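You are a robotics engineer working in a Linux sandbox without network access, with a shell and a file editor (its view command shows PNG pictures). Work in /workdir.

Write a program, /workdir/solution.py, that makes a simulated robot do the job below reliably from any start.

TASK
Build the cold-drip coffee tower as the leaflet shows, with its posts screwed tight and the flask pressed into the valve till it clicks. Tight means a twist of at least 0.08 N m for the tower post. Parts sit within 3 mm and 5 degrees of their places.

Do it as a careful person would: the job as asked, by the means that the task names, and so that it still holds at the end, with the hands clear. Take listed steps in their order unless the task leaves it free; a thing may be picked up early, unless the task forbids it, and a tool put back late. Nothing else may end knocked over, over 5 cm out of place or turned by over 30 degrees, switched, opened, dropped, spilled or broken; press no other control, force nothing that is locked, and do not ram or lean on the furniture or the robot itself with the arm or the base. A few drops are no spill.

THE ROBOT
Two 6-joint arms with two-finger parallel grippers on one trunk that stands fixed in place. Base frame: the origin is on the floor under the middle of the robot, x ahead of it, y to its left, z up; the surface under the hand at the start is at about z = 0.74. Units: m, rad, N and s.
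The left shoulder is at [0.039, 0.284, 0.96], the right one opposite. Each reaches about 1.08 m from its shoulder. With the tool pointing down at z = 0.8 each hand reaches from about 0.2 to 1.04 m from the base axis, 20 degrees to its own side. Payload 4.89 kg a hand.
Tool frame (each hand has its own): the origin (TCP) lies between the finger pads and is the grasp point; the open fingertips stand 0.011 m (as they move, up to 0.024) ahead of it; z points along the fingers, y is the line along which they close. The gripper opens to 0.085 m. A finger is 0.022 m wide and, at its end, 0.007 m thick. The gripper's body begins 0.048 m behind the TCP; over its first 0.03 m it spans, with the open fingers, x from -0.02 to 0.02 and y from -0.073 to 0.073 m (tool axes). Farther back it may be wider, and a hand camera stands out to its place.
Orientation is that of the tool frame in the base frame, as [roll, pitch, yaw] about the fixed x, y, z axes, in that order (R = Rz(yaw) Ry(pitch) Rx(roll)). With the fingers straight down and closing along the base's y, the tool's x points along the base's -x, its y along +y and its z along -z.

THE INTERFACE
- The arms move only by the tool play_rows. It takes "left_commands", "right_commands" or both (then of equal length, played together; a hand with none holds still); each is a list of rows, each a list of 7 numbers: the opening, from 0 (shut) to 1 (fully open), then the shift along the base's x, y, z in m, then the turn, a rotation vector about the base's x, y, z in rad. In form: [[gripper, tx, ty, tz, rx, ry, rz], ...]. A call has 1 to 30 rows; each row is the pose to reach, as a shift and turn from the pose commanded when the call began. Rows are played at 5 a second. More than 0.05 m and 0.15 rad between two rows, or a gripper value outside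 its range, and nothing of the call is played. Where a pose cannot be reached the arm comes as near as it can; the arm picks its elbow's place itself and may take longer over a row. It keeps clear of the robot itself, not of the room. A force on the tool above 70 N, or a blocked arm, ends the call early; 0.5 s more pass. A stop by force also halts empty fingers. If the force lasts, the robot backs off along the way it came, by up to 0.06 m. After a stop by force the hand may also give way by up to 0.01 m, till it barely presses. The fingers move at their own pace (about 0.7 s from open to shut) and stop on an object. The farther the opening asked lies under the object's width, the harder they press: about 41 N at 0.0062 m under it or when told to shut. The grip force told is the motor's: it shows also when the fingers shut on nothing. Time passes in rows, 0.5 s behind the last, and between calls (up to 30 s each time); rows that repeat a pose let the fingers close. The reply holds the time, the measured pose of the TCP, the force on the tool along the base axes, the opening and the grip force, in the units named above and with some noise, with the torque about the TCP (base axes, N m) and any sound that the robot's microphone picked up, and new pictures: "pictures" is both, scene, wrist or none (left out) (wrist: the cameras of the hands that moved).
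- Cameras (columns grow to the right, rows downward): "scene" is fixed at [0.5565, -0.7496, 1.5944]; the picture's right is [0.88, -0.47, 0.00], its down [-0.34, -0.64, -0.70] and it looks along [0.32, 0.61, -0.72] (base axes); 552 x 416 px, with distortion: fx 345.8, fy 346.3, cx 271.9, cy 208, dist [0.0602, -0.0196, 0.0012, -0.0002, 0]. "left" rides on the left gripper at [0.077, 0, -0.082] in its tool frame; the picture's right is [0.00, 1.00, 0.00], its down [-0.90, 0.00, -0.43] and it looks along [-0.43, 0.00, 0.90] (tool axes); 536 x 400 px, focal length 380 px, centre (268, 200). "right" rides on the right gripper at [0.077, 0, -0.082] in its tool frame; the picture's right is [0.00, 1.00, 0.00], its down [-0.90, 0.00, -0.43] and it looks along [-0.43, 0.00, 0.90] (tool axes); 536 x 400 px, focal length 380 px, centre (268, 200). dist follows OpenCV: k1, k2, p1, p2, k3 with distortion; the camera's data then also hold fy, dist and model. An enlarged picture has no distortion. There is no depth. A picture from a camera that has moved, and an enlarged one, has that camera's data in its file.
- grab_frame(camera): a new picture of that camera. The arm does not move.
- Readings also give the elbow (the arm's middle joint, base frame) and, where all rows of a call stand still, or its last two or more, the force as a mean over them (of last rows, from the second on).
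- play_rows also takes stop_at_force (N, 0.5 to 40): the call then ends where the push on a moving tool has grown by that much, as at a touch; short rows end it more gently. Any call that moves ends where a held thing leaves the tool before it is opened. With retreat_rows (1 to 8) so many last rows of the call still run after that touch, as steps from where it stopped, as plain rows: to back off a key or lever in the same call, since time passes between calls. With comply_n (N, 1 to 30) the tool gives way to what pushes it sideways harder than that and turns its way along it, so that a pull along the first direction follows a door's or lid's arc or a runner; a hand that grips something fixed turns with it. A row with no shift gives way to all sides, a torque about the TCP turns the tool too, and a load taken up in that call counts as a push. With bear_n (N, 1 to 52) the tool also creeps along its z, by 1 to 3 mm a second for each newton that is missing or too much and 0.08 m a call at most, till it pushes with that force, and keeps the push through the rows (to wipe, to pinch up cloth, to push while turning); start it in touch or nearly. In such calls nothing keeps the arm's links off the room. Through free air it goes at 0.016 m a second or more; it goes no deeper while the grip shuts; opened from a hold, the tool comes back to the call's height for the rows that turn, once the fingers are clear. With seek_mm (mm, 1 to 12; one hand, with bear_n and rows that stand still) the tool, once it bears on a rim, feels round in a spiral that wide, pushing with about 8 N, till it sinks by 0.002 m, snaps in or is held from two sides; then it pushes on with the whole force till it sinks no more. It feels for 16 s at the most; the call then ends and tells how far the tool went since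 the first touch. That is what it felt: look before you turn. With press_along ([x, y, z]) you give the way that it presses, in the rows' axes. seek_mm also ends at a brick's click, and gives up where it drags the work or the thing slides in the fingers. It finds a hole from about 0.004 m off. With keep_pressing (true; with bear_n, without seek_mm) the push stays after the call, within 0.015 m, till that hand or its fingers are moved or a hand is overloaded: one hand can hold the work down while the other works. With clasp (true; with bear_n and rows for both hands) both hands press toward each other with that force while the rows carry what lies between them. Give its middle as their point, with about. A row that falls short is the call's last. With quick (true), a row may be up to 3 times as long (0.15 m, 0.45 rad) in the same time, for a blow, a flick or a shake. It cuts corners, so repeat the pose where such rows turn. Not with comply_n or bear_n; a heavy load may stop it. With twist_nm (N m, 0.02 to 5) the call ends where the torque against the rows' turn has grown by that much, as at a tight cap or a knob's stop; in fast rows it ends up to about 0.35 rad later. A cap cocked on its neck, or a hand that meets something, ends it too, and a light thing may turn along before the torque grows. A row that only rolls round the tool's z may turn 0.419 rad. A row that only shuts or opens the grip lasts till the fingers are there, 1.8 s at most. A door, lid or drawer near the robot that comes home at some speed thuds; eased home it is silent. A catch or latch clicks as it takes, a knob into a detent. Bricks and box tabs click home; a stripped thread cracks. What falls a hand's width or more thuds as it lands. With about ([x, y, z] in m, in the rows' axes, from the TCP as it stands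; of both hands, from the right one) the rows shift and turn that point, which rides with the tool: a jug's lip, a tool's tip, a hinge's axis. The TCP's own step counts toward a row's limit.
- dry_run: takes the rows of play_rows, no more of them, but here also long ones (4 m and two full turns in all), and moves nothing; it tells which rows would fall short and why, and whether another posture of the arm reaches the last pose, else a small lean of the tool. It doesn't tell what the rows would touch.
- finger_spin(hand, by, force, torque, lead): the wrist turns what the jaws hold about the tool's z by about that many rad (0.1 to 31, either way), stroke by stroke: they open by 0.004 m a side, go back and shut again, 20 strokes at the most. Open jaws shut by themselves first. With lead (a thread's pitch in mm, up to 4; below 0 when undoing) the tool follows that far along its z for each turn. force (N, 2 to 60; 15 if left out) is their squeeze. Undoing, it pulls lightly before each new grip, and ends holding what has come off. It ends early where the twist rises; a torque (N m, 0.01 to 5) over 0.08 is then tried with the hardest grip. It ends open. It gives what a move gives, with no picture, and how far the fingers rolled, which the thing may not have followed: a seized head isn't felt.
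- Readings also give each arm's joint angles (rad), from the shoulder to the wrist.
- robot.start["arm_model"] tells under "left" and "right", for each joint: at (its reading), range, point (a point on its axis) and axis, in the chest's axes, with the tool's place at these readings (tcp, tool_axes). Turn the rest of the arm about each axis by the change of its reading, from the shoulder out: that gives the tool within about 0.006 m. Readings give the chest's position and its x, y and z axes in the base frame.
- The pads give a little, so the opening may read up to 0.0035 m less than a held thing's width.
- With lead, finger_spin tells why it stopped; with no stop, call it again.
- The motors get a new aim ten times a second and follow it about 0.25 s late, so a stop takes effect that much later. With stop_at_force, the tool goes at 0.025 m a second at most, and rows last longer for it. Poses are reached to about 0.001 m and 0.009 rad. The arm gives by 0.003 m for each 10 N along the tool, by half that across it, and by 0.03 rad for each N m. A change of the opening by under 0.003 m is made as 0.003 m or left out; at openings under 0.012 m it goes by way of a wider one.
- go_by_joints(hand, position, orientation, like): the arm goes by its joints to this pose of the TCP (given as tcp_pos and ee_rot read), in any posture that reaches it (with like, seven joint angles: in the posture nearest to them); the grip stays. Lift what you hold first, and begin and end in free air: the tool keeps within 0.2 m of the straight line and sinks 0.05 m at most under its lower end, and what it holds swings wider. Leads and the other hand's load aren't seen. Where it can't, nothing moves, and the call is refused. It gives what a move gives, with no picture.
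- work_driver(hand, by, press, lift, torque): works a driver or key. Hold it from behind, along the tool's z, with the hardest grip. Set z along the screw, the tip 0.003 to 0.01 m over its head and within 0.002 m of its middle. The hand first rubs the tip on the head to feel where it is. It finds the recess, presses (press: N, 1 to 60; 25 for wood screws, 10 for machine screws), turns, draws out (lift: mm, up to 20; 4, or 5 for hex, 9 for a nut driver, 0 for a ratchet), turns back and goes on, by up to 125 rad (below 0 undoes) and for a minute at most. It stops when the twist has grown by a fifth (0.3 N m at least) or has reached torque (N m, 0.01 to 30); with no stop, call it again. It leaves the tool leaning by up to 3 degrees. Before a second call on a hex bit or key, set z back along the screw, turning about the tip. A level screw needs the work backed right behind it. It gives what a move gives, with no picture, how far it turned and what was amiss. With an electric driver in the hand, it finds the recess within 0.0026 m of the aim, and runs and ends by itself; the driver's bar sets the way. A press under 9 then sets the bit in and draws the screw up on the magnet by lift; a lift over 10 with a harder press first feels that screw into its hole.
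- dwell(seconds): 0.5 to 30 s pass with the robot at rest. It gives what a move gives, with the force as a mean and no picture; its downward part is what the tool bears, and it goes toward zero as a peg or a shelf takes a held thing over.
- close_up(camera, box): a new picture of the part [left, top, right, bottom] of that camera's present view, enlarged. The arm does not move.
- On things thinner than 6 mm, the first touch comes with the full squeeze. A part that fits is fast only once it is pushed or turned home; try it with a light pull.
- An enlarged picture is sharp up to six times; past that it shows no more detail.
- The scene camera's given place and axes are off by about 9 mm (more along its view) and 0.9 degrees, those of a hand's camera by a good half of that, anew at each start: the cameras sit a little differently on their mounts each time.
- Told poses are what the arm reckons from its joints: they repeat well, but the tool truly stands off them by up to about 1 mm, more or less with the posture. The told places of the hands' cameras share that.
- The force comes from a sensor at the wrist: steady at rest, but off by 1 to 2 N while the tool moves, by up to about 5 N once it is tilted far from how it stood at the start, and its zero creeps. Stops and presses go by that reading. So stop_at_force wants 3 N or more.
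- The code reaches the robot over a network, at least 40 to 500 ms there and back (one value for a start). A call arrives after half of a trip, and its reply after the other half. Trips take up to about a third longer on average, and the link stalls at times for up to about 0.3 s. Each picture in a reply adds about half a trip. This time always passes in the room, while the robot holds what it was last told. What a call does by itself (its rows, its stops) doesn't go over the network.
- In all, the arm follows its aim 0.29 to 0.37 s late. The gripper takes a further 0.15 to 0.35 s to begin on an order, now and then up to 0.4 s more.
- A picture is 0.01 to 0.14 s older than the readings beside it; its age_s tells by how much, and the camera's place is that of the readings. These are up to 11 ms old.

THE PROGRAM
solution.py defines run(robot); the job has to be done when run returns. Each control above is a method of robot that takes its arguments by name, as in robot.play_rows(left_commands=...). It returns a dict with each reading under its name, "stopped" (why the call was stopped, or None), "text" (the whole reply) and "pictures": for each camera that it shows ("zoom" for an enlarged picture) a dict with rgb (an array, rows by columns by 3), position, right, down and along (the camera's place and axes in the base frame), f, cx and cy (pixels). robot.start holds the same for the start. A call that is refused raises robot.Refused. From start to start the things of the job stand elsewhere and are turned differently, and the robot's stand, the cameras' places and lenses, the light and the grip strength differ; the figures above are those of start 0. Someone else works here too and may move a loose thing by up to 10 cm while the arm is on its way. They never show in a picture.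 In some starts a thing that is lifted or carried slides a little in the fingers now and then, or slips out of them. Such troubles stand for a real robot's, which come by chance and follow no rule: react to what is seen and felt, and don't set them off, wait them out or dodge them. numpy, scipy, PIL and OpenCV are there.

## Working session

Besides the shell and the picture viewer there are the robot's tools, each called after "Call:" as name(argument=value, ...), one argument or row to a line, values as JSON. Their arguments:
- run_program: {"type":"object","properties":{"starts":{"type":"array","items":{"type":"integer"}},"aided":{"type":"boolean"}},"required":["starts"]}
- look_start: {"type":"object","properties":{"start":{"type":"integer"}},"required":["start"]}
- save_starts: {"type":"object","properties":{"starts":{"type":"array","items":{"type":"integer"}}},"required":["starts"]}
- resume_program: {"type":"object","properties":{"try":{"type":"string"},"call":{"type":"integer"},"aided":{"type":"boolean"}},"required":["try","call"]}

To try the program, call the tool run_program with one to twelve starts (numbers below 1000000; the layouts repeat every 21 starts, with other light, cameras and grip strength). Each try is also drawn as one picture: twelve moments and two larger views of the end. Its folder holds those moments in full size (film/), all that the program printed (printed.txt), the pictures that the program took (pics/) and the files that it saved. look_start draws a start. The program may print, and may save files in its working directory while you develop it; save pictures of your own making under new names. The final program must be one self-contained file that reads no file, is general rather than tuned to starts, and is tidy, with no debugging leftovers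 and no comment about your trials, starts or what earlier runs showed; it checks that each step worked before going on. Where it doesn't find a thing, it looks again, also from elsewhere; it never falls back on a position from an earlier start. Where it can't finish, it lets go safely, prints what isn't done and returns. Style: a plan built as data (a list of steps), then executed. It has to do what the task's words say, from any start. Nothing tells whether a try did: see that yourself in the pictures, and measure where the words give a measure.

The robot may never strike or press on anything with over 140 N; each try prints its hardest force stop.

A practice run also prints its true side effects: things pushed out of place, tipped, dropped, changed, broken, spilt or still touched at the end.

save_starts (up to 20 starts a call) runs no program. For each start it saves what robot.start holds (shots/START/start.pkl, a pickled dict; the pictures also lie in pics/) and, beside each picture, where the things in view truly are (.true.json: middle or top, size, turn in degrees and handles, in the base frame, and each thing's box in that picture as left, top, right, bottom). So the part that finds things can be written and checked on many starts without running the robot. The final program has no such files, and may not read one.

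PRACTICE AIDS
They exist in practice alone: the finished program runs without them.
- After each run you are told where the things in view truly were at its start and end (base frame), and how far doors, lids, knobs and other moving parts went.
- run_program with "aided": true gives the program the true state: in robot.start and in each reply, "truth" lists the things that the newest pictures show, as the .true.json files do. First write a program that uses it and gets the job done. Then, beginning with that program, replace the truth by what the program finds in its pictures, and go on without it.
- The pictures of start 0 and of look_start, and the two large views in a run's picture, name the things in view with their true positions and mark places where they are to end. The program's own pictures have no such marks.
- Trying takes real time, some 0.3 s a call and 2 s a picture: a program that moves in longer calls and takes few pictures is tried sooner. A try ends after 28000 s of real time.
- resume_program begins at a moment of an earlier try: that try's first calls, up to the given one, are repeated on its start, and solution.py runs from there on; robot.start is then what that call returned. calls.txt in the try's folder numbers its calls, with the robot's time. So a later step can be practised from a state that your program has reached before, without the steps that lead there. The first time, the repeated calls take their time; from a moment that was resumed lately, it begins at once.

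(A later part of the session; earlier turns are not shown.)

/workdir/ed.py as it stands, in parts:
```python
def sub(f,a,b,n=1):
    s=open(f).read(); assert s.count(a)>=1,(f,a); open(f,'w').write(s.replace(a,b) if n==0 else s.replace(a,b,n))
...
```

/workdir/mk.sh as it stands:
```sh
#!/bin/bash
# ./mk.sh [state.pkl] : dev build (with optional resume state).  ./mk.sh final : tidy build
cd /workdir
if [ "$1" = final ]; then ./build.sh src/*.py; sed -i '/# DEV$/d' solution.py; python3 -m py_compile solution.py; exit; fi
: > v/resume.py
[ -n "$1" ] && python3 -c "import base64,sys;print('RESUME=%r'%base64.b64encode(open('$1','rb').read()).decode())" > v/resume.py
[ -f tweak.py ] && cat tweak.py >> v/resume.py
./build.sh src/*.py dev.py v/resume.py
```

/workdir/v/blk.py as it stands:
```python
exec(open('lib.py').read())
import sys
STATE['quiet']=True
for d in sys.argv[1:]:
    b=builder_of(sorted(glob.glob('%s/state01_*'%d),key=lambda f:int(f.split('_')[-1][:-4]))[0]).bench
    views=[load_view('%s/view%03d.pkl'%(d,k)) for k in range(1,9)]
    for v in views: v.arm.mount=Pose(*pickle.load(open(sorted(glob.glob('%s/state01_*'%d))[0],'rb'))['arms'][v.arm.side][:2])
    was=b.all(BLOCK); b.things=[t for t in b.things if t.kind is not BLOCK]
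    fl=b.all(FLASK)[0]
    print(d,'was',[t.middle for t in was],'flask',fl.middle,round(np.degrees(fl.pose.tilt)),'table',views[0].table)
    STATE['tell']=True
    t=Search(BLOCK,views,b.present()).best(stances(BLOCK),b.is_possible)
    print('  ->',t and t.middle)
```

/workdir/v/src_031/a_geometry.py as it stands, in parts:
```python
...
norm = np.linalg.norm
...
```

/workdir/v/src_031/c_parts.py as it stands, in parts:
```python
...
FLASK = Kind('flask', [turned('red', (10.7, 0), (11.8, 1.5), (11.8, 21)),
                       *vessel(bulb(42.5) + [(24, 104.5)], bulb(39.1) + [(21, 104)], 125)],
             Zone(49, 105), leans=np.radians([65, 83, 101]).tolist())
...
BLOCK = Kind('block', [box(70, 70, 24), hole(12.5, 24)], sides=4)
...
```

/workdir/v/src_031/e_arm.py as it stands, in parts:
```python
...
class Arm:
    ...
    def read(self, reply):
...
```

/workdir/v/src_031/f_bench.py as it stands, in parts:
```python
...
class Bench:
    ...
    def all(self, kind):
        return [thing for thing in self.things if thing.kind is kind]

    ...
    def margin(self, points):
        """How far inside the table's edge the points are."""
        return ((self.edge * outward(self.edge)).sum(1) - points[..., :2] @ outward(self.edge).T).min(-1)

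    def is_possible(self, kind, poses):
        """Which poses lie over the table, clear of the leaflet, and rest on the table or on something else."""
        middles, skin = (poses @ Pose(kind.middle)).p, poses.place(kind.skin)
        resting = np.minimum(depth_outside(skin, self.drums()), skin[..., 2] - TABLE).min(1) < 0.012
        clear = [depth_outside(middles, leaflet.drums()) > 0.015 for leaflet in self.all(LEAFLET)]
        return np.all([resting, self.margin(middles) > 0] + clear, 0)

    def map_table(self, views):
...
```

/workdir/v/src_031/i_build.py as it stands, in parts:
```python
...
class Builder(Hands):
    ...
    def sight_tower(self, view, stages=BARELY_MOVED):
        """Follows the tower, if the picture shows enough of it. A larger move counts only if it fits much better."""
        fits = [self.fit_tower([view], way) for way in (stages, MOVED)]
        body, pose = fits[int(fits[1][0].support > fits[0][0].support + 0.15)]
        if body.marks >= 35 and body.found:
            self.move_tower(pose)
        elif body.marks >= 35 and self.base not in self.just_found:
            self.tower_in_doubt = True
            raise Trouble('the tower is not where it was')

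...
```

```bash
cd /workdir; grep -n -B14 -A22 "TROUBLE the tower is not" runs/031_start24/log.txt | cut -c1-190; echo; grep -n -B6 -A12 "TROUBLE the fingers met" runs/031_start36/log.txt | cut -c1-190; echo; grep -n -B6 -A6 "TROUBLE the fingers did" runs/031_start33/log.txt runs/031_start35/log.txt -h | cut -c1-190; grep -n -B6 -A8 "gone: finial" runs/031_start35/log.txt | cut -c1-190
```

```text
259-461/114   lower True [-0.0 -0.1 -0.4] push [-0.0 0.3 3.7]
260-465/115 confirm valve [0.1 -0.2 0.0] merit 0.82 0.83 59
261-465/115 == step 19 check the funnel once more t 1336.10 cpu 115 MB 284
262-469/117 inspect 0.59 25 0.61 19 moved 7.87
263-469/117 == step 20 press the flask into the valve till it clicks t 1345.90 cpu 116 MB 284
264-469/117 take flask right tilt 45.00 over
265-473/119 locate flask [0.4 1.0 0.0] tilt 83.00 0.68 0.56 merit 0.68
266-476/119   width 46.80 force [1.1 0.5 -1.7]
267-477/120     true-est *flask [-0.3 -0.8  0.7] t83
268-477/120   stands 0.43 [-0.5 0.2 0.4] 0.43 0.34 0.40 0.34 0.41
269-480/121     true-est *flask [-0.4  0.8  1.1] t1
270-480/121   hold 0.37
271-480/121   tower [-0.0 -0.0] 0.02 support 0.14 37
272-480/121   tower [0.2 -1.0] -0.93 support 0.10 40
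273:480/121 TROUBLE the tower is not where it was 
274-484/122     true-est *flask [-1.4 -0.8  0.7] t83
275-484/122   hold 0.83
276-487/122 set down flask [0.777 -0.309 0.775] 83.00 [-0.4 0.3 0.4]
277-489/122 == step 20 press the flask into the valve till it clicks t 1395.70 cpu 119 MB 284
278-496/125   tower [0.0 0.2] 5.85 support 0.69 1448
279-496/125 take flask right tilt 55.00 over
280-499/127 locate flask [0.1 0.4 0.0] tilt 83.00 0.56 0.52 merit 0.56
281-502/127   width 46.80 force [0.4 1.0 -1.5]
282-503/128     true-est *flask [-0.4 -0.2  0.7] t83
283-503/128   stands 0.49 [-1.6 0.7 0.9] 0.49 0.45 0.44 0.39 0.44
284-506/129     true-est *flask [-0.1  0.2  2.1] t0
285-506/129   hold 0.68
286-506/129   tower [-0.0 0.1] 0.01 support 0.41 22
287-506/129   tower [0.1 0.3] 0.52 support 0.33 21
288-506/129   bearer [0.3 -0.1] merit 0.00 4
289-510/129   lower False [0.9 0.7 39.7] push [-0.1 0.3 0.2]
290-512/129   lower False [1.3 -0.3 8.4] push [-0.3 0.2 0.1]
291-514/129   lower True [1.0 0.3 -0.4] push [0.1 0.1 4.1]
292-515/129   press [0.704 -0.052 1.048] [-0.8 -3.3 2.5] 46.80 None
293-516/129   press [0.704 -0.052 1.048] [-0.5 -3.2 4.4] 46.80 None
294-517/129   press [0.704 -0.052 1.048] [-0.9 -3.5 7.5] 46.80 None
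295-518/129   press [0.704 -0.052 1.048] [-0.7 -3.0 10.2] 46.80 None

3-0/0 == step 0 find the parts t 0.00 cpu 1 MB 101
4-47/20 mounts [3.0 5.8 0.9] [0.9 5.5 1.7] [('flask', [0.847, -0.352]), ('block', [0.847, -0.351])]
5-47/20 == step 1 set the base in its place t 147.90 cpu 37 MB 293
6-47/20 site [0.670 -0.080 0.740] from [0.723 -0.133 0.740]
7-47/20 take carafe right tilt 12.00 over
8-52/22 locate carafe [0.1 -0.0 0.0] tilt 0.00 0.57 0.56 merit 0.57
9:54/22 TROUBLE the fingers met something on their way to the carafe 
10-55/22 == step 1 set the base in its place t 197.10 cpu 43 MB 293
11-55/22 site [0.670 -0.080 0.740] from [0.723 -0.133 0.740]
12-66/27 found again carafe [0.972 -0.286 0.790] tilt 0.00 moved 0.45
13-66/27     true-est [0.2 -0.8 0.0] true tilt 0
14-66/27 take carafe right tilt 25.00 over
15-71/29 locate carafe [0.4 -0.2 -0.0] tilt 0.00 0.39 0.31 merit 0.39
16-74/29   width 47.60 force [-0.6 0.0 -0.2]
17-75/30     true-est *caraf [ 0.4 -1.  -0. ] t0
18-75/30   stands 0.50 [-0.3 0.2 -0.2] 0.50 0.25 0.31 0.36 0.25
19-78/31     true-est *caraf [-0.6 -0.6 -0.1] t0
20-78/31   hold 0.91
21-81/31 set down carafe [0.835 -0.560 0.740] 0.00 [-0.1 1.2 0.3]

91-191/53   lower True [-0.7 -0.9 -0.0] push [0.1 -0.0 1.1]
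92-195/54 confirm carafe [-1.3 -0.9 -0.0] merit 0.45 0.21 82
93-195/54 == step 9 put the funnel on the carafe t 746.80 cpu 71 MB 287
94-195/54 take funnel right tilt 0.00 under
95-199/56 locate funnel [0.4 0.4 -0.0] tilt 0.00 0.98 0.98 merit 0.98
96-202/56   width 45.20 force [-0.1 0.4 1.2]
97:203/56 TROUBLE the fingers did not close on the funnel 
98-204/56 == step 9 put the funnel on the carafe t 770.20 cpu 72 MB 287
99-214/61 found again funnel [0.627 -0.446 0.751] tilt 0.00 moved 0.18
100-214/61     true-est [-0.0 0.5 -0.0] true tilt 0
101-214/61 take funnel right tilt 0.00 under
102-217/63 locate funnel [-0.1 0.3 -0.0] tilt 0.00 0.97 0.97 merit 0.97
103-220/63   width 52.90 force [0.1 0.2 1.2]
--
265-468/125   lower True [0.0 -0.3 -0.3] push [-0.6 -0.3 3.3]
266-472/126 confirm finial [1.0 0.5 -0.0] merit 0.61 0.71 31
267-472/126 == step 18 put the valve in the small holder t 1400.90 cpu 142 MB 283
268-472/126 take valve right tilt 0.00 under
269-477/128 locate valve [-0.2 0.1 -0.0] tilt 0.00 0.84 0.84 merit 0.84
270-480/128   width 29.20 force [-0.3 -0.2 -0.1]
271:481/128 TROUBLE the fingers did not close on the valve 
272-482/128 == step 18 put the valve in the small holder t 1428.80 cpu 143 MB 283
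273-492/133 found again valve [0.719 -0.274 0.766] tilt 0.00 moved 0.50
274-492/133     true-est [-0.8 -0.6 0.0] true tilt 0
275-492/133 take valve right tilt 12.00 over
276-495/135 locate valve [-0.3 0.1 -0.0] tilt 0.00 0.77 0.77 merit 0.77
277-498/135   width 37.60 force [-0.2 -0.5 -0.8]
133-262/80     true-est base [-2.   0.6  0. ] t0 post [-1.9  0.8  0. ] t0 caraf [-2.   0.6  0. ] t0
134-262/80 locate funnel [0.7 0.9 -0.0] tilt 0.00 0.92 0.92 merit 0.92
135-265/80   width 52.80 force [0.3 -0.3 0.4]
136-266/81     true-est base [-2.   0.6  0. ] t0 post [-1.9  0.8  0. ] t0 caraf [-2.   0.6  0. ] t0 *funne [ 0.1  0.1 -0. ] t0
137-266/81   stands 0.91 [-0.4 -0.1 0.0] 0.91 0.27 0.20 0.12 0.51
138-269/82     true-est base [-2.   0.6  0. ] t0 post [-1.9  0.8  0. ] t0 caraf [-2.   0.6  0. ] t0 *funne [-0.   0.   0.5] t0
139:269/82 gone: finial
140-269/82   hold 0.84
141-269/82   tower [-1.1 0.2] 0.10 support 0.61 447
142-269/82   tower [-1.2 0.2] 0.06 support 0.62 450
143-269/82   bearer [0.1 -0.3] merit 0.50 86
144-273/83     true-est *funne [-0.2 -0.3 -0.1] t0
145-273/83   hold 0.86
146-273/83   tower [-0.1 -0.1] -0.03 support 0.66 465
147-273/83   tower [-0.1 -0.1] -0.03 support 0.67 481
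```

```bash
cd /workdir; export OMP_NUM_THREADS=1; cat > v/p.py <<'EOF'
exec(open('ed.py').read())
sub(F,'''        """Which poses lie over the table, clear of the leaflet, and rest on the table or on something else."""
''','''        """Which poses rest on the table or on a thing, clear of the leaflet. An upright flask stands in the block."""
''')
sub(F,'''        return np.all([resting, self.margin(middles) > 0] + clear, 0)
''','''        under = [norm((middles - flask.middle)[:, :2], axis=1) < 0.02
                 for flask in self.all(FLASK) if kind is BLOCK and flask.pose.tilt < 0.2]
        return np.all([resting, self.margin(middles) > 0] + clear + under, 0)
''')
sub(I,"elif body.marks >= 35 and self.base not in","elif body.marks >= 70 and self.base not in")
EOF
python3 v/p.py; python3 v/blk.py runs/031_start32 runs/031_start31 runs/031_start21 runs/031_start26 runs/031_start28 runs/031_start35 runs/031_start36 | cut -c1-120; cat src/a_geometry.py src/e_arm.py
```

```text
runs/031_start32 was [array([0.743, 0.463, 0.752])] flask [ 0.726 -0.373  0.808] 0 table [ 5.109  0.063 -0.128]
   cand 0.54 [ 0.726 -0.373  0.752] 0.0 score 0.40 support 0.63 134
  -> [ 0.726 -0.373  0.752]
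runs/031_start31 was [array([ 0.78 , -0.337,  0.752])] flask [ 0.78  -0.337  0.808] 0 table [ 5.067  0.007 -0.109]
   cand 0.64 [ 0.78  -0.337  0.752] 0.0 score 0.60 support 0.64 190
   cand 0.34 [ 0.78  -0.337  0.752] 0.0 score 0.61 support 0.63 190
   cand 0.33 [ 0.78  -0.337  0.752] 0.0 score 0.61 support 0.63 190
  -> [ 0.78  -0.337  0.752]
runs/031_start21 was [array([ 0.74 , -0.271,  0.752])] flask [ 0.57  -0.354  0.782] 65 table [ 5.003  0.032 -0.13 ]
   cand 0.83 [ 0.74  -0.271  0.752] 0.0 score 0.83 support 0.93 292
  -> [ 0.74  -0.271  0.752]
runs/031_start26 was [array([ 0.726, -0.338,  0.752])] flask [ 0.726 -0.338  0.808] 0 table [ 5.012  0.044 -0.15 ]
   cand 0.59 [ 0.726 -0.338  0.752] 0.0 score 0.54 support 0.69 145
  -> [ 0.726 -0.338  0.752]
runs/031_start28 was [array([ 0.739, -0.38 ,  0.752])] flask [ 0.739 -0.38   0.808] 0 table [ 4.963  0.035 -0.145]
   cand 0.53 [ 0.739 -0.38   0.752] 0.0 score 0.48 support 0.54 136
  -> [ 0.739 -0.38   0.752]
runs/031_start35 was [array([ 0.772, -0.419,  0.752])] flask [ 0.772 -0.419  0.808] 0 table [ 5.15   0.047 -0.142]
   cand 0.55 [ 0.772 -0.419  0.752] 0.0 score 0.55 support 0.57 151
  -> [ 0.772 -0.419  0.752]
runs/031_start36 was [array([ 0.847, -0.351,  0.752])] flask [ 0.847 -0.352  0.808] 0 table [ 5.093  0.071 -0.152]
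   cand 0.61 [ 0.846 -0.351  0.752] 0.0 score 0.54 support 0.60 172
   cand 0.36 [ 0.846 -0.351  0.752] 0.0 score 0.54 support 0.59 172
  -> [ 0.846 -0.351  0.752]
"""Builds the cold-drip coffee tower of the leaflet with two arms and their hand cameras."""
import heapq
from collections import Counter
from contextlib import suppress
from dataclasses import dataclass, field, replace
from functools import cache, cached_property
from itertools import chain, islice, product

import cv2
import numpy as np
from scipy.ndimage import gaussian_filter1d, map_coordinates
from scipy.optimize import least_squares
from scipy.spatial.transform import Rotation, Slerp

# ---------------------------------------------------------------- frames

MM = 0.001
TABLE = 0.74
UP = np.array([0.0, 0.0, 1.0])
FINGERS_DOWN = np.diag([-1.0, 1.0, -1.0])
norm = np.linalg.norm


class Trouble(Exception):
    """A step did not go as planned."""


def turn(vector):
    return Rotation.from_rotvec(vector).as_matrix()


def turn_of(matrix):
    return Rotation.from_matrix(matrix).as_rotvec()


def yawed(angle):
    return turn(np.multiply.outer(angle, UP))


def pitched(angle):
    return turn(np.multiply.outer(angle, [0.0, -1.0, 0.0]))


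def level(angle):
    return np.array([np.cos(angle), np.sin(angle), 0.0])


def bearing(vector):
    return np.arctan2(vector[1], vector[0])


def wrapped(angle, period=2 * np.pi):
    return (angle + period / 2) % period - period / 2


def combinations(*ranges):
    return [grid.ravel() for grid in np.meshgrid(*ranges)]


def swing(start, end):
    """The smallest rotation that takes one unit vector to another."""
    axis = np.cross(start, end)
    if norm(axis) < 1e-9:
        return np.eye(3) if start @ end > 0 else turn([np.pi, 0, 0])
    return turn(axis / norm(axis) * np.arctan2(norm(axis), start @ end))


@dataclass
class Pose:
    """A place and an orientation, or a stack of them."""
    p: np.ndarray
    R: np.ndarray = field(default_factory=lambda: np.eye(3))

    def __matmul__(self, other):
        return Pose(self.p + np.einsum('...ij,...j->...i', self.R, other.p), self.R @ other.R)

    def __getitem__(self, index):
        return Pose(self.p[index], self.R[index])

    def inverse(self):
        back = np.swapaxes(self.R, -1, -2)
        return Pose(-np.einsum('...ij,...j->...i', back, self.p), back)

    def shifted(self, by):
        return Pose(self.p + by, self.R)

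    def spun(self, angles):
        """Turned about its own z."""
        return self @ Pose(np.zeros(np.shape(angles) + (3,)), yawed(angles))

    def place(self, points):
        return np.asarray(points) @ np.swapaxes(self.R, -1, -2) + (self.p if self.p.ndim == 1 else self.p[:, None])

    @property
    def axis(self):
        return self.R[..., 2]

    @property
    def yaw(self):
        return bearing(self.R[:, 0])

    @property
    def tilt(self):
        return np.arccos(np.clip(self.R[2, 2], -1, 1))


def stacked(poses):
    return Pose(np.array([pose.p for pose in poses]), np.array([pose.R for pose in poses]))


# ---------------------------------------------------------------- one arm

GIVE = 0.0003


class Slipped(Trouble):
    """The held part has left the fingers."""


class Arm:
    def __init__(self, robot, side):
        self.robot, self.side = robot, side
        self.mount, self.table_tint, self.sounds = CAMERA, None, ''
        self.load = self.grip = self.hold = self.imprint = self.origin = self.way_out = None
        self.read(robot.start)
        self.opening = min(self.width, FULL_OPENING)

    def read(self, reply):
        def reading(name):
            return np.array(reply['%s_%s' % (self.side, name)], float)
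        self.reply, self.sounds = reply, self.sounds + (reply.get('heard') or '')
        self.pose = Pose(reading('tcp_pos'), Rotation.from_euler('xyz', reading('ee_rot')).as_matrix())
        self.aim, self.width, self.force = self.pose, float(reading('gripper_width')), reading('ft_force')
        if self.load:
            self.load.pose = self.pose @ self.hold

    def call(self, control, **arguments):
        try:
            self.read(getattr(self.robot, control)(**arguments))
        except self.robot.Refused as refusal:
            raise Trouble('%s was refused: %s' % (control, refusal))
        trace(self, control, arguments)  # DEV
        stop = self.reply['stopped']
        if self.load and ('left the tool' in (stop or '') or self.width < self.opening + 0.002):
            raise Slipped('the %s slipped out of the fingers' % self.load.kind.name)
        return stop

    def rows(self, steps, **options):
        """Plays rows of shift and turn from the pose last aimed at, and tells why they were stopped, if they were."""
        rows, aim = np.c_[np.full(len(steps), self.opening / FULL_OPENING), steps], self.aim
        stop = self.call('play_rows', **{self.side + '_commands': rows.tolist()}, **options)
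        if any('out of reach' in key for key in self.reply):
            raise Trouble('the %s arm fell short' % self.side)
        if not stop and 'bear_n' not in options:
            aim = Pose(aim.p + rows[-1, 1:4], turn(rows[-1, 4:]) @ aim.R)
            self.aim = aim if norm(aim.p - self.pose.p) < 0.002 + GIVE * norm(self.force) else self.pose
            note('off', (self.pose.p - aim.p) / MM, turn_of(self.pose.R @ aim.R.T) / MM)  # DEV
        return stop

    def play(self, poses, **options):
        """Takes the tool through the poses, one a row."""
        while len(poses.p):
            steps = np.c_[poses.p - self.aim.p, turn_of(poses.R @ self.aim.R.T)][:30]
            count = np.r_[norm(steps[:, 3:], axis=1) < 2.3, False].argmin()
            stop = self.rows(steps[:count], **options)
            if stop:
                return stop
            poses = poses[count:]
        return None

    def follow(self, path, strides):
        """Runs along a dense path by at most the given stride a row, easing in and out."""
        turns = norm(turn_of(path.R[1:] @ np.swapaxes(path.R[:-1], 1, 2)), axis=1)
        due = np.r_[0, np.cumsum(np.maximum(norm(np.diff(path.p, axis=0), axis=1) / strides, turns / 0.115) + 1e-6)]
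        times = np.r_[0, np.linspace(0, due[-1], int(due[-1]) + 2), due[-1]]
        times = np.minimum((times[1:-1] + times[2:]) / 2, due[-1])
        places = np.stack([np.interp(times, due, along) for along in path.p.T], 1)
        stop = self.play(Pose(places, Slerp(due, Rotation.from_matrix(path.R))(times).as_matrix()))
        if stop:
            raise Trouble('the %s arm was stopped: %s' % (self.side, stop))

    def shift(self, goal, stride=0.015):
        self.follow(straight(self.aim, goal), stride)

    def holding_at(self, pose):
        """The tool's pose that puts the load in this pose, or in one that is only turned about the load's axis."""
        return alike(self.load, pose) @ self.hold.inverse()

    def nudge(self, by):
        """A small shift, after which the force is read at rest."""
        self.rows([[*by, 0, 0, 0]] * 3)
        self.force = np.array(self.reply.get(self.side + '_mean force', self.force))

    def wiggle(self, size, rise):
        """Shifts the load to and fro and turns it about its axis, less and less, so that what holds it lines up."""
        phases = np.arange(1, 25) * np.pi / 4
        sizes, axis = size * np.minimum(1, np.linspace(2, 0, 24)), self.load.pose.p
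        shifts = sizes[:, None] * np.c_[np.sin(phases), np.sin(phases * 2 / 3), 0 * phases] + rise * UP
        self.play(Pose(axis + shifts, yawed(sizes / (HOLE_CIRCLE * MM) * np.sin(phases * 4 / 3))) @ self.aim.shifted(-axis))

    def feel(self, goal, force=5.0, stride=0.005):
        """Goes straight towards the goal till the tool meets that force, and tells whether it did."""
        return bool(self.play(straight(self.aim, goal, stride)[1:], stop_at_force=force))

    def set_opening(self, opening):
        self.opening = float(np.clip(opening, 0, FULL_OPENING))
        self.rows(np.zeros((2, 6)))

    def look(self):
        self.rows(np.zeros((1, 6)), pictures='wrist')
        remember(self)  # DEV
        return View(self, self.reply['pictures'][self.side])


def alike(thing, pose):
    """The pose, turned about its axis as near to the thing's own as the part's shape allows."""
    spin = Pose(pose.p, pose.R.T @ swing(thing.pose.axis, pose.axis) @ thing.pose.R).yaw
    return pose.spun(spin - wrapped(spin, 2 * np.pi / thing.kind.sides) if thing.kind.sides else spin)
```

```bash
cd /workdir; cat src/b_robot_shape.py; cat build.sh
```

```text
# ---------------------------------------------------------------- the robot's shape and reach

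SIDES = {'left': 1.0, 'right': -1.0}
SHOULDER = np.array([0.06, -0.42, 0.96])
UPPER_ARM, FOREARM, WRIST_ASIDE, WRIST_LINK, TOOL_LENGTH = 0.425, 0.392, 0.134, 0.100, 0.242
JOINT_LOW = np.array([-2.5, -1.2, 0.30, -0.9, 0.50, -2.88])
JOINT_HIGH = np.array([2.5, 1.8, 2.62, 4.6, 2.64, 2.88])
FULL_OPENING = 0.085
CAMERA = Pose(np.array([0.077, 0.0, -0.082]), pitched(np.arcsin(0.43)) @ yawed(np.pi / 2))
LINK_RADII = np.array([0.058] * 4 + [0.066] + [0.041] * 7)


def shoulder(side):
    return SHOULDER * [1, -SIDES[side], 1]


def posture(side, tools):
    """Joint angles (nan where out of reach) and the middles of the spheres that make up the links."""
    mirror = np.array([1.0, -SIDES[side], 1.0])
    R = tools.R * np.outer(mirror, mirror)
    z = R[:, :, 2]
    wrist = tools.p * mirror - TOOL_LENGTH * z - SHOULDER
    with np.errstate(invalid='ignore'):
        pan = np.arctan2(wrist[:, 1], wrist[:, 0]) - np.arcsin(WRIST_ASIDE / np.hypot(wrist[:, 0], wrist[:, 1]))
        ahead = np.stack([np.cos(pan), np.sin(pan), 0 * pan], 1)
        aside = np.cross(UP, ahead)
        pitch = np.arctan2((z * ahead).sum(1), -z[:, 2])
        link = np.cos(pitch)[:, None] * ahead + np.sin(pitch)[:, None] * UP
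        knuckle = wrist - WRIST_LINK * link
        out, high = (knuckle * ahead).sum(1), knuckle[:, 2]
        bend = np.arccos((out ** 2 + high ** 2 - UPPER_ARM ** 2 - FOREARM ** 2) / (2 * UPPER_ARM * FOREARM))
        lean = np.arctan2(out, high) - np.arctan2(FOREARM * np.sin(bend), UPPER_ARM + FOREARM * np.cos(bend))
        joints = np.stack([pan, lean, bend, lean + bend + pitch, np.arccos(np.clip((z * aside).sum(1), -1, 1)),
                           np.arctan2((link * R[:, :, 1]).sum(1), -(link * R[:, :, 0]).sum(1))], 1)
    elbow = UPPER_ARM * (np.sin(lean)[:, None] * ahead + np.cos(lean)[:, None] * UP) + 0.007 * aside
    end = knuckle - 0.127 * aside
    middles = [end + share * (elbow - end) for share in (0.12, 0.26, 0.42, 0.6)]
    middles += [end + offset * aside for offset in (0, 0.035, 0.07)]
    middles += [knuckle + offset * link for offset in (-0.025, 0.015, 0.055)] + [wrist, wrist - 0.025 * z]
    return joints, (np.stack(middles, 1) + SHOULDER) * mirror


def joint_slack(joints):
    return np.nan_to_num(np.minimum(joints - JOINT_LOW, JOINT_HIGH - joints).min(1), nan=-1.0)


def fingertip(opening):
    """How far the fingertips stand ahead of the tool's origin."""
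    return np.sqrt(0.05715 ** 2 - (opening / 2 - 0.0057) ** 2) - 0.0327


def hand_spheres(opening, closing=0.0):
    """Rows of x, y, z and radius in the tool's frame, with the fingers as long as they get in closing by so much."""
    half, tip = opening / 2 / MM, fingertip(opening - closing) / MM
    spheres = [(0, 0, z, 39) for z in (-135, -160, -190, -215)]
    spheres += [(0, y, z, 18) for y, z in ((0, -66), (-24, -88), (24, -88))] + [(0, y, -84, 12) for y in (-43, 43)]
    spheres += [(28 * np.cos(a), 28 * np.sin(a), -114, 10) for a in np.arange(0.4, 6.3, 0.785)]
    spheres += [(-46, y, z, 10) for y in (-10, 10) for z in (-92, -115)]
    spheres += [(80, 0, -103, 20), (55, 0, -116, 8)]
    for sign in (-1, 1):
        spheres += [(x, sign * (half + 3.5), tip - 3.5, 3.8) for x in (-7.5, 7.5)]
        spheres += [(x, sign * (half + 7), tip - back, 7) for x in (-4, 4) for back in (14, 30)]
        spheres += [(x, sign * (half + 10), tip - 46, 9) for x in (-8, 8)]
        low, high = np.array([half + 28, tip - 52]), np.array([58 + half / 7, -68 - half / 2.2])
        inner = np.linspace([12.7, -77], [half + 7, tip - 45], 4)
        spheres += [(x, sign * y, z, 8) for y, z in (low, (low + high) / 2, high) for x in (-7, 7)]
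        spheres += [(x, sign * y, z, 8) for y, z in inner[1:3] for x in (-11, 11)]
        y, z = (low + high + inner[0] + inner[3]) / 4
        spheres.append((0, sign * y, z, 12))
    return np.array(spheres, float) * MM


def padded(spheres, margin):
    """The hand with a margin around all that lies behind its pads."""
    return spheres + np.outer(spheres[:, 2] < -0.02, [0, 0, 0, margin])


def depth_outside(points, drums, far=0.1):
    """Distance of points from the nearest of some cylinders (rows of middle, axis, radius and half length), up to far."""
    flat = np.ascontiguousarray(points.reshape(-1, 3).T, np.float32)
    aside = drums[:, :3] - drums[:, :3].clip(flat.min(1, initial=9), flat.max(1, initial=-9))
    near = drums[norm(aside, axis=1) < far + norm(drums[:, 6:], axis=1)]
    middles, axes, radii, half_lengths = np.split(np.float32(near), [3, 6, 7], 1)
    along = axes @ flat - (middles * axes).sum(1, keepdims=True)
    squared = -2 * middles @ flat + (flat ** 2).sum(0) + (middles ** 2).sum(1, keepdims=True)
    out, over = np.sqrt(np.abs(squared - along ** 2)) - radii, np.abs(along) - half_lengths
    depth = np.sqrt(np.maximum(out, 0) ** 2 + np.maximum(over, 0) ** 2) + np.minimum(np.maximum(out, over), 0)
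    return depth.min(0, initial=far).reshape(points.shape[:-1])


@dataclass
class Space:
    """What an arm has to keep clear of, and the spheres that ride with its tool."""
    side: str
    drums: np.ndarray
    spheres: np.ndarray

    def clearance(self, tools):
        """The smallest gap at each of the poses; -1 where the arm can't take the pose."""
        joints, links = posture(self.side, tools)
        gaps = np.full(len(joints), -1.0)
        radii = np.r_[self.spheres[:, 3], LINK_RADII]
        usable = np.flatnonzero(joint_slack(joints) > 0)
        for part in np.array_split(usable, len(usable) // 40 + 1):
            hand = tools[part].place(self.spheres[:, :3])
            depth = np.hstack([np.minimum(depth_outside(points, self.drums), points[..., 2] - TABLE)
                               for points in (hand, links[part])])
            own = norm(hand[:, :, None] - links[part, None, :5], axis=-1) - self.spheres[:, 3:] - LINK_RADII[:5]
            gaps[part] = np.minimum((depth - radii).min(1), own.min((1, 2)))
        return gaps


# ---------------------------------------------------------------- routes

ROOMY = 0.025


def straight(start, end, step=0.01):
    count = int(max(norm(end.p - start.p) / step, norm(turn_of(end.R @ start.R.T)) / 0.1)) + 2
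    share = np.linspace(0, 1, count)[:, None]
    return Pose(start.p + share * (end.p - start.p), turn(share * turn_of(end.R @ start.R.T)) @ start.R)


def turnings(side, ends, loaded):
    """Pairs of turns that together take the tool from one end to the other. A load stays upright if it can."""
    change, joints = ends.R[1] @ ends.R[0].T, posture(side, ends)[0]
    natural = SIDES[side] * np.nan_to_num(np.diff(joints[:, 5] - joints[:, 0])[0])

    def twists(rotation, axis):
        angles = turn_of(rotation) @ axis + 2 * np.pi * np.arange(-1, 2)
        return np.outer(sorted(angles, key=lambda angle: abs(angle - natural)), axis)

    lean, swivel = turn_of(swing(change.T @ UP, UP)), turn_of(swing(*ends.axis))
    upright = [(lean, twist) for twist in twists(change @ turn(-lean), UP)]
    rolling = twists(turn(-swivel) @ change, -ends.axis[0])[0], swivel
    if not loaded:
        return [rolling, upright[0]]
    return [upright[0], rolling, upright[1]] if norm(lean) > 1 else upright[:1]


def find_route(space, start, goal, risk=None):
    """A clear chain of tool poses. With a load, the risk tells how much each place counts for a metre of the way."""
    ends = stacked([start, goal])
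    for turns in turnings(space.side, ends, bool(risk)):
        route = Roadmap(space, ends, turns).route(risk)
        if route:
            return route
    raise Trouble('no clear way for the %s arm' % space.side)


class Roadmap:
    """Ways between two tool poses. A state is the tool's place and the share of the turns that is done."""

    def __init__(self, space, ends, turns):
        self.space, self.ends, self.turns = space, ends, turns
        self.scale = np.array([1, 1, 1, 0.08 * norm(turns, axis=1).sum()])
        self.end_gaps, self.room = space.clearance(ends), ROOMY

    def poses(self, states):
        first, second = (turn(states[:, 3:] * whole) for whole in self.turns)
        return Pose(states[:, :3], second @ first @ self.ends.R[0])

    def is_clear(self, states):
        need = np.full(len(states), self.room)
        for end, gap in zip(self.ends.p, self.end_gaps):
            need = np.minimum(need, max(gap - 0.002, -0.004) + 0.2 * norm(states[:, :3] - end, axis=1))
        return self.space.clearance(self.poses(states)) >= need

    def between(self, a, b):
        count = int(max(norm(b[:3] - a[:3]) / 0.012, abs(b[3] - a[3]) * self.scale[3] / 0.008)) + 1
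        return np.linspace(a, b, count + 1)[1:]

    def is_open(self, a, b):
        return self.is_clear(self.between(a, b)).all()

    def waypoints(self, spread, random):
        """States above the two ends and the line between them, and all around."""
        low, high = self.ends.p.min(0), self.ends.p.max(0)
        line = [[*place[:2], low[2] + rise, share] for place in np.linspace(*self.ends.p, 6) for share in (0, 0.5, 1)
                for rise in (0, 0.04, 0.1, 0.2, high[2] - low[2] + 0.03, high[2] - low[2] + 0.15)]
        cloud = random.uniform([*(low - spread), -0.2], [*(high + spread), 1.2], (250, 4))
        cloud[:, 2:] = cloud[:, 2:].clip([low[2], 0], [np.inf, 1])
        states = np.vstack([line, cloud[(cloud[:, 0] > 0.42) & (cloud[:, 0] < max(0.95, high[0]))]])
        return states[self.is_clear(states)][:200]

    def way_through(self, states, risk, longest):
        """The states along the cheapest way from the first to the second by links up to that long, if there is one."""
        weights = risk(states[:, :3]) if risk else np.ones(len(states))
        lengths = norm((states[:, None] - states) * self.scale, axis=-1)
        costs = np.where(lengths < longest, lengths * (weights[:, None] + weights) / 2 + 0.02, np.inf)
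        way = cheapest_chain(costs, lambda i, j: self.is_open(states[i], states[j]))
        return [states[0], *chain(*(self.between(states[i], states[j]) for i, j in zip(way, way[1:])))] if way else []

    def route(self, risk):
        """Finds a way by short links, and then cuts its corners."""
        ends, random = np.c_[self.ends.p, [0, 1]], np.random.default_rng(0)
        if not risk and self.is_open(*ends):
            return self.poses(np.vstack([ends[0], self.between(*ends)]))
        for spread, self.room in ((0.08, ROOMY), (0.2, ROOMY), (0.1, 0.012), (0.3, 0.007)):
            way = self.way_through(np.vstack([ends, self.waypoints(spread, random)]), risk, 0.25)
            if way:
                return self.poses(np.array(self.way_through(np.vstack([ends, *way[3:-3:3]]), risk, np.inf) or way))
        return None


def cheapest_chain(costs, is_open, budget=1200):
    """A* from node 0 to node 1 over all links, which are only checked when they are needed."""
    to_go = costs[:, 1] * (np.arange(len(costs)) != 1)
    for _ in range(8):
        to_go = (costs + to_go).min(1).clip(None, to_go)
    queue, came_from = [(0.0, 0.0, 0, None)], {}
    while queue and budget:
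        _, so_far, node, before = heapq.heappop(queue)
        if node in came_from:
            continue
        if before is not None:
            budget -= 1
            if not is_open(before, node):
                continue
        came_from[node] = before
        if node == 1:
            way = [1]
            while way[0]:
                way.insert(0, came_from[way[0]])
            return way
        for other in set(np.flatnonzero(costs[node] + to_go < np.inf)) - set(came_from):
            total = so_far + costs[node, other]
            heapq.heappush(queue, (total + 1.2 * to_go[other], total, other, node))
    return None

#!/bin/bash
# ./build.sh [extra files]: concatenates the sources into solution.py
cd /workdir; out=solution.py; : > $out
for f in "$@"; do [ -s $out ] && printf '\n\n' >> $out; cat $f >> $out; done
python3 -m py_compile $out
```

```bash
cd /workdir; ./mk.sh final; grep -n -E "say\(|show\(|STATE|DEV|trace|note\(|open\(" solution.py; python3 -m pyflakes solution.py 2>&1 | head; wc solution.py; cp solution.py v/final_032.py; cp -r src v/src_032
```

```text
285:    def is_open(self, a, b):
303:        way = cheapest_chain(costs, lambda i, j: self.is_open(states[i], states[j]))
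309:        if not risk and self.is_open(*ends):
330:            if not is_open(before, node):
python3.13: No module named pyflakes
  2183  13127 110293 solution.py
```

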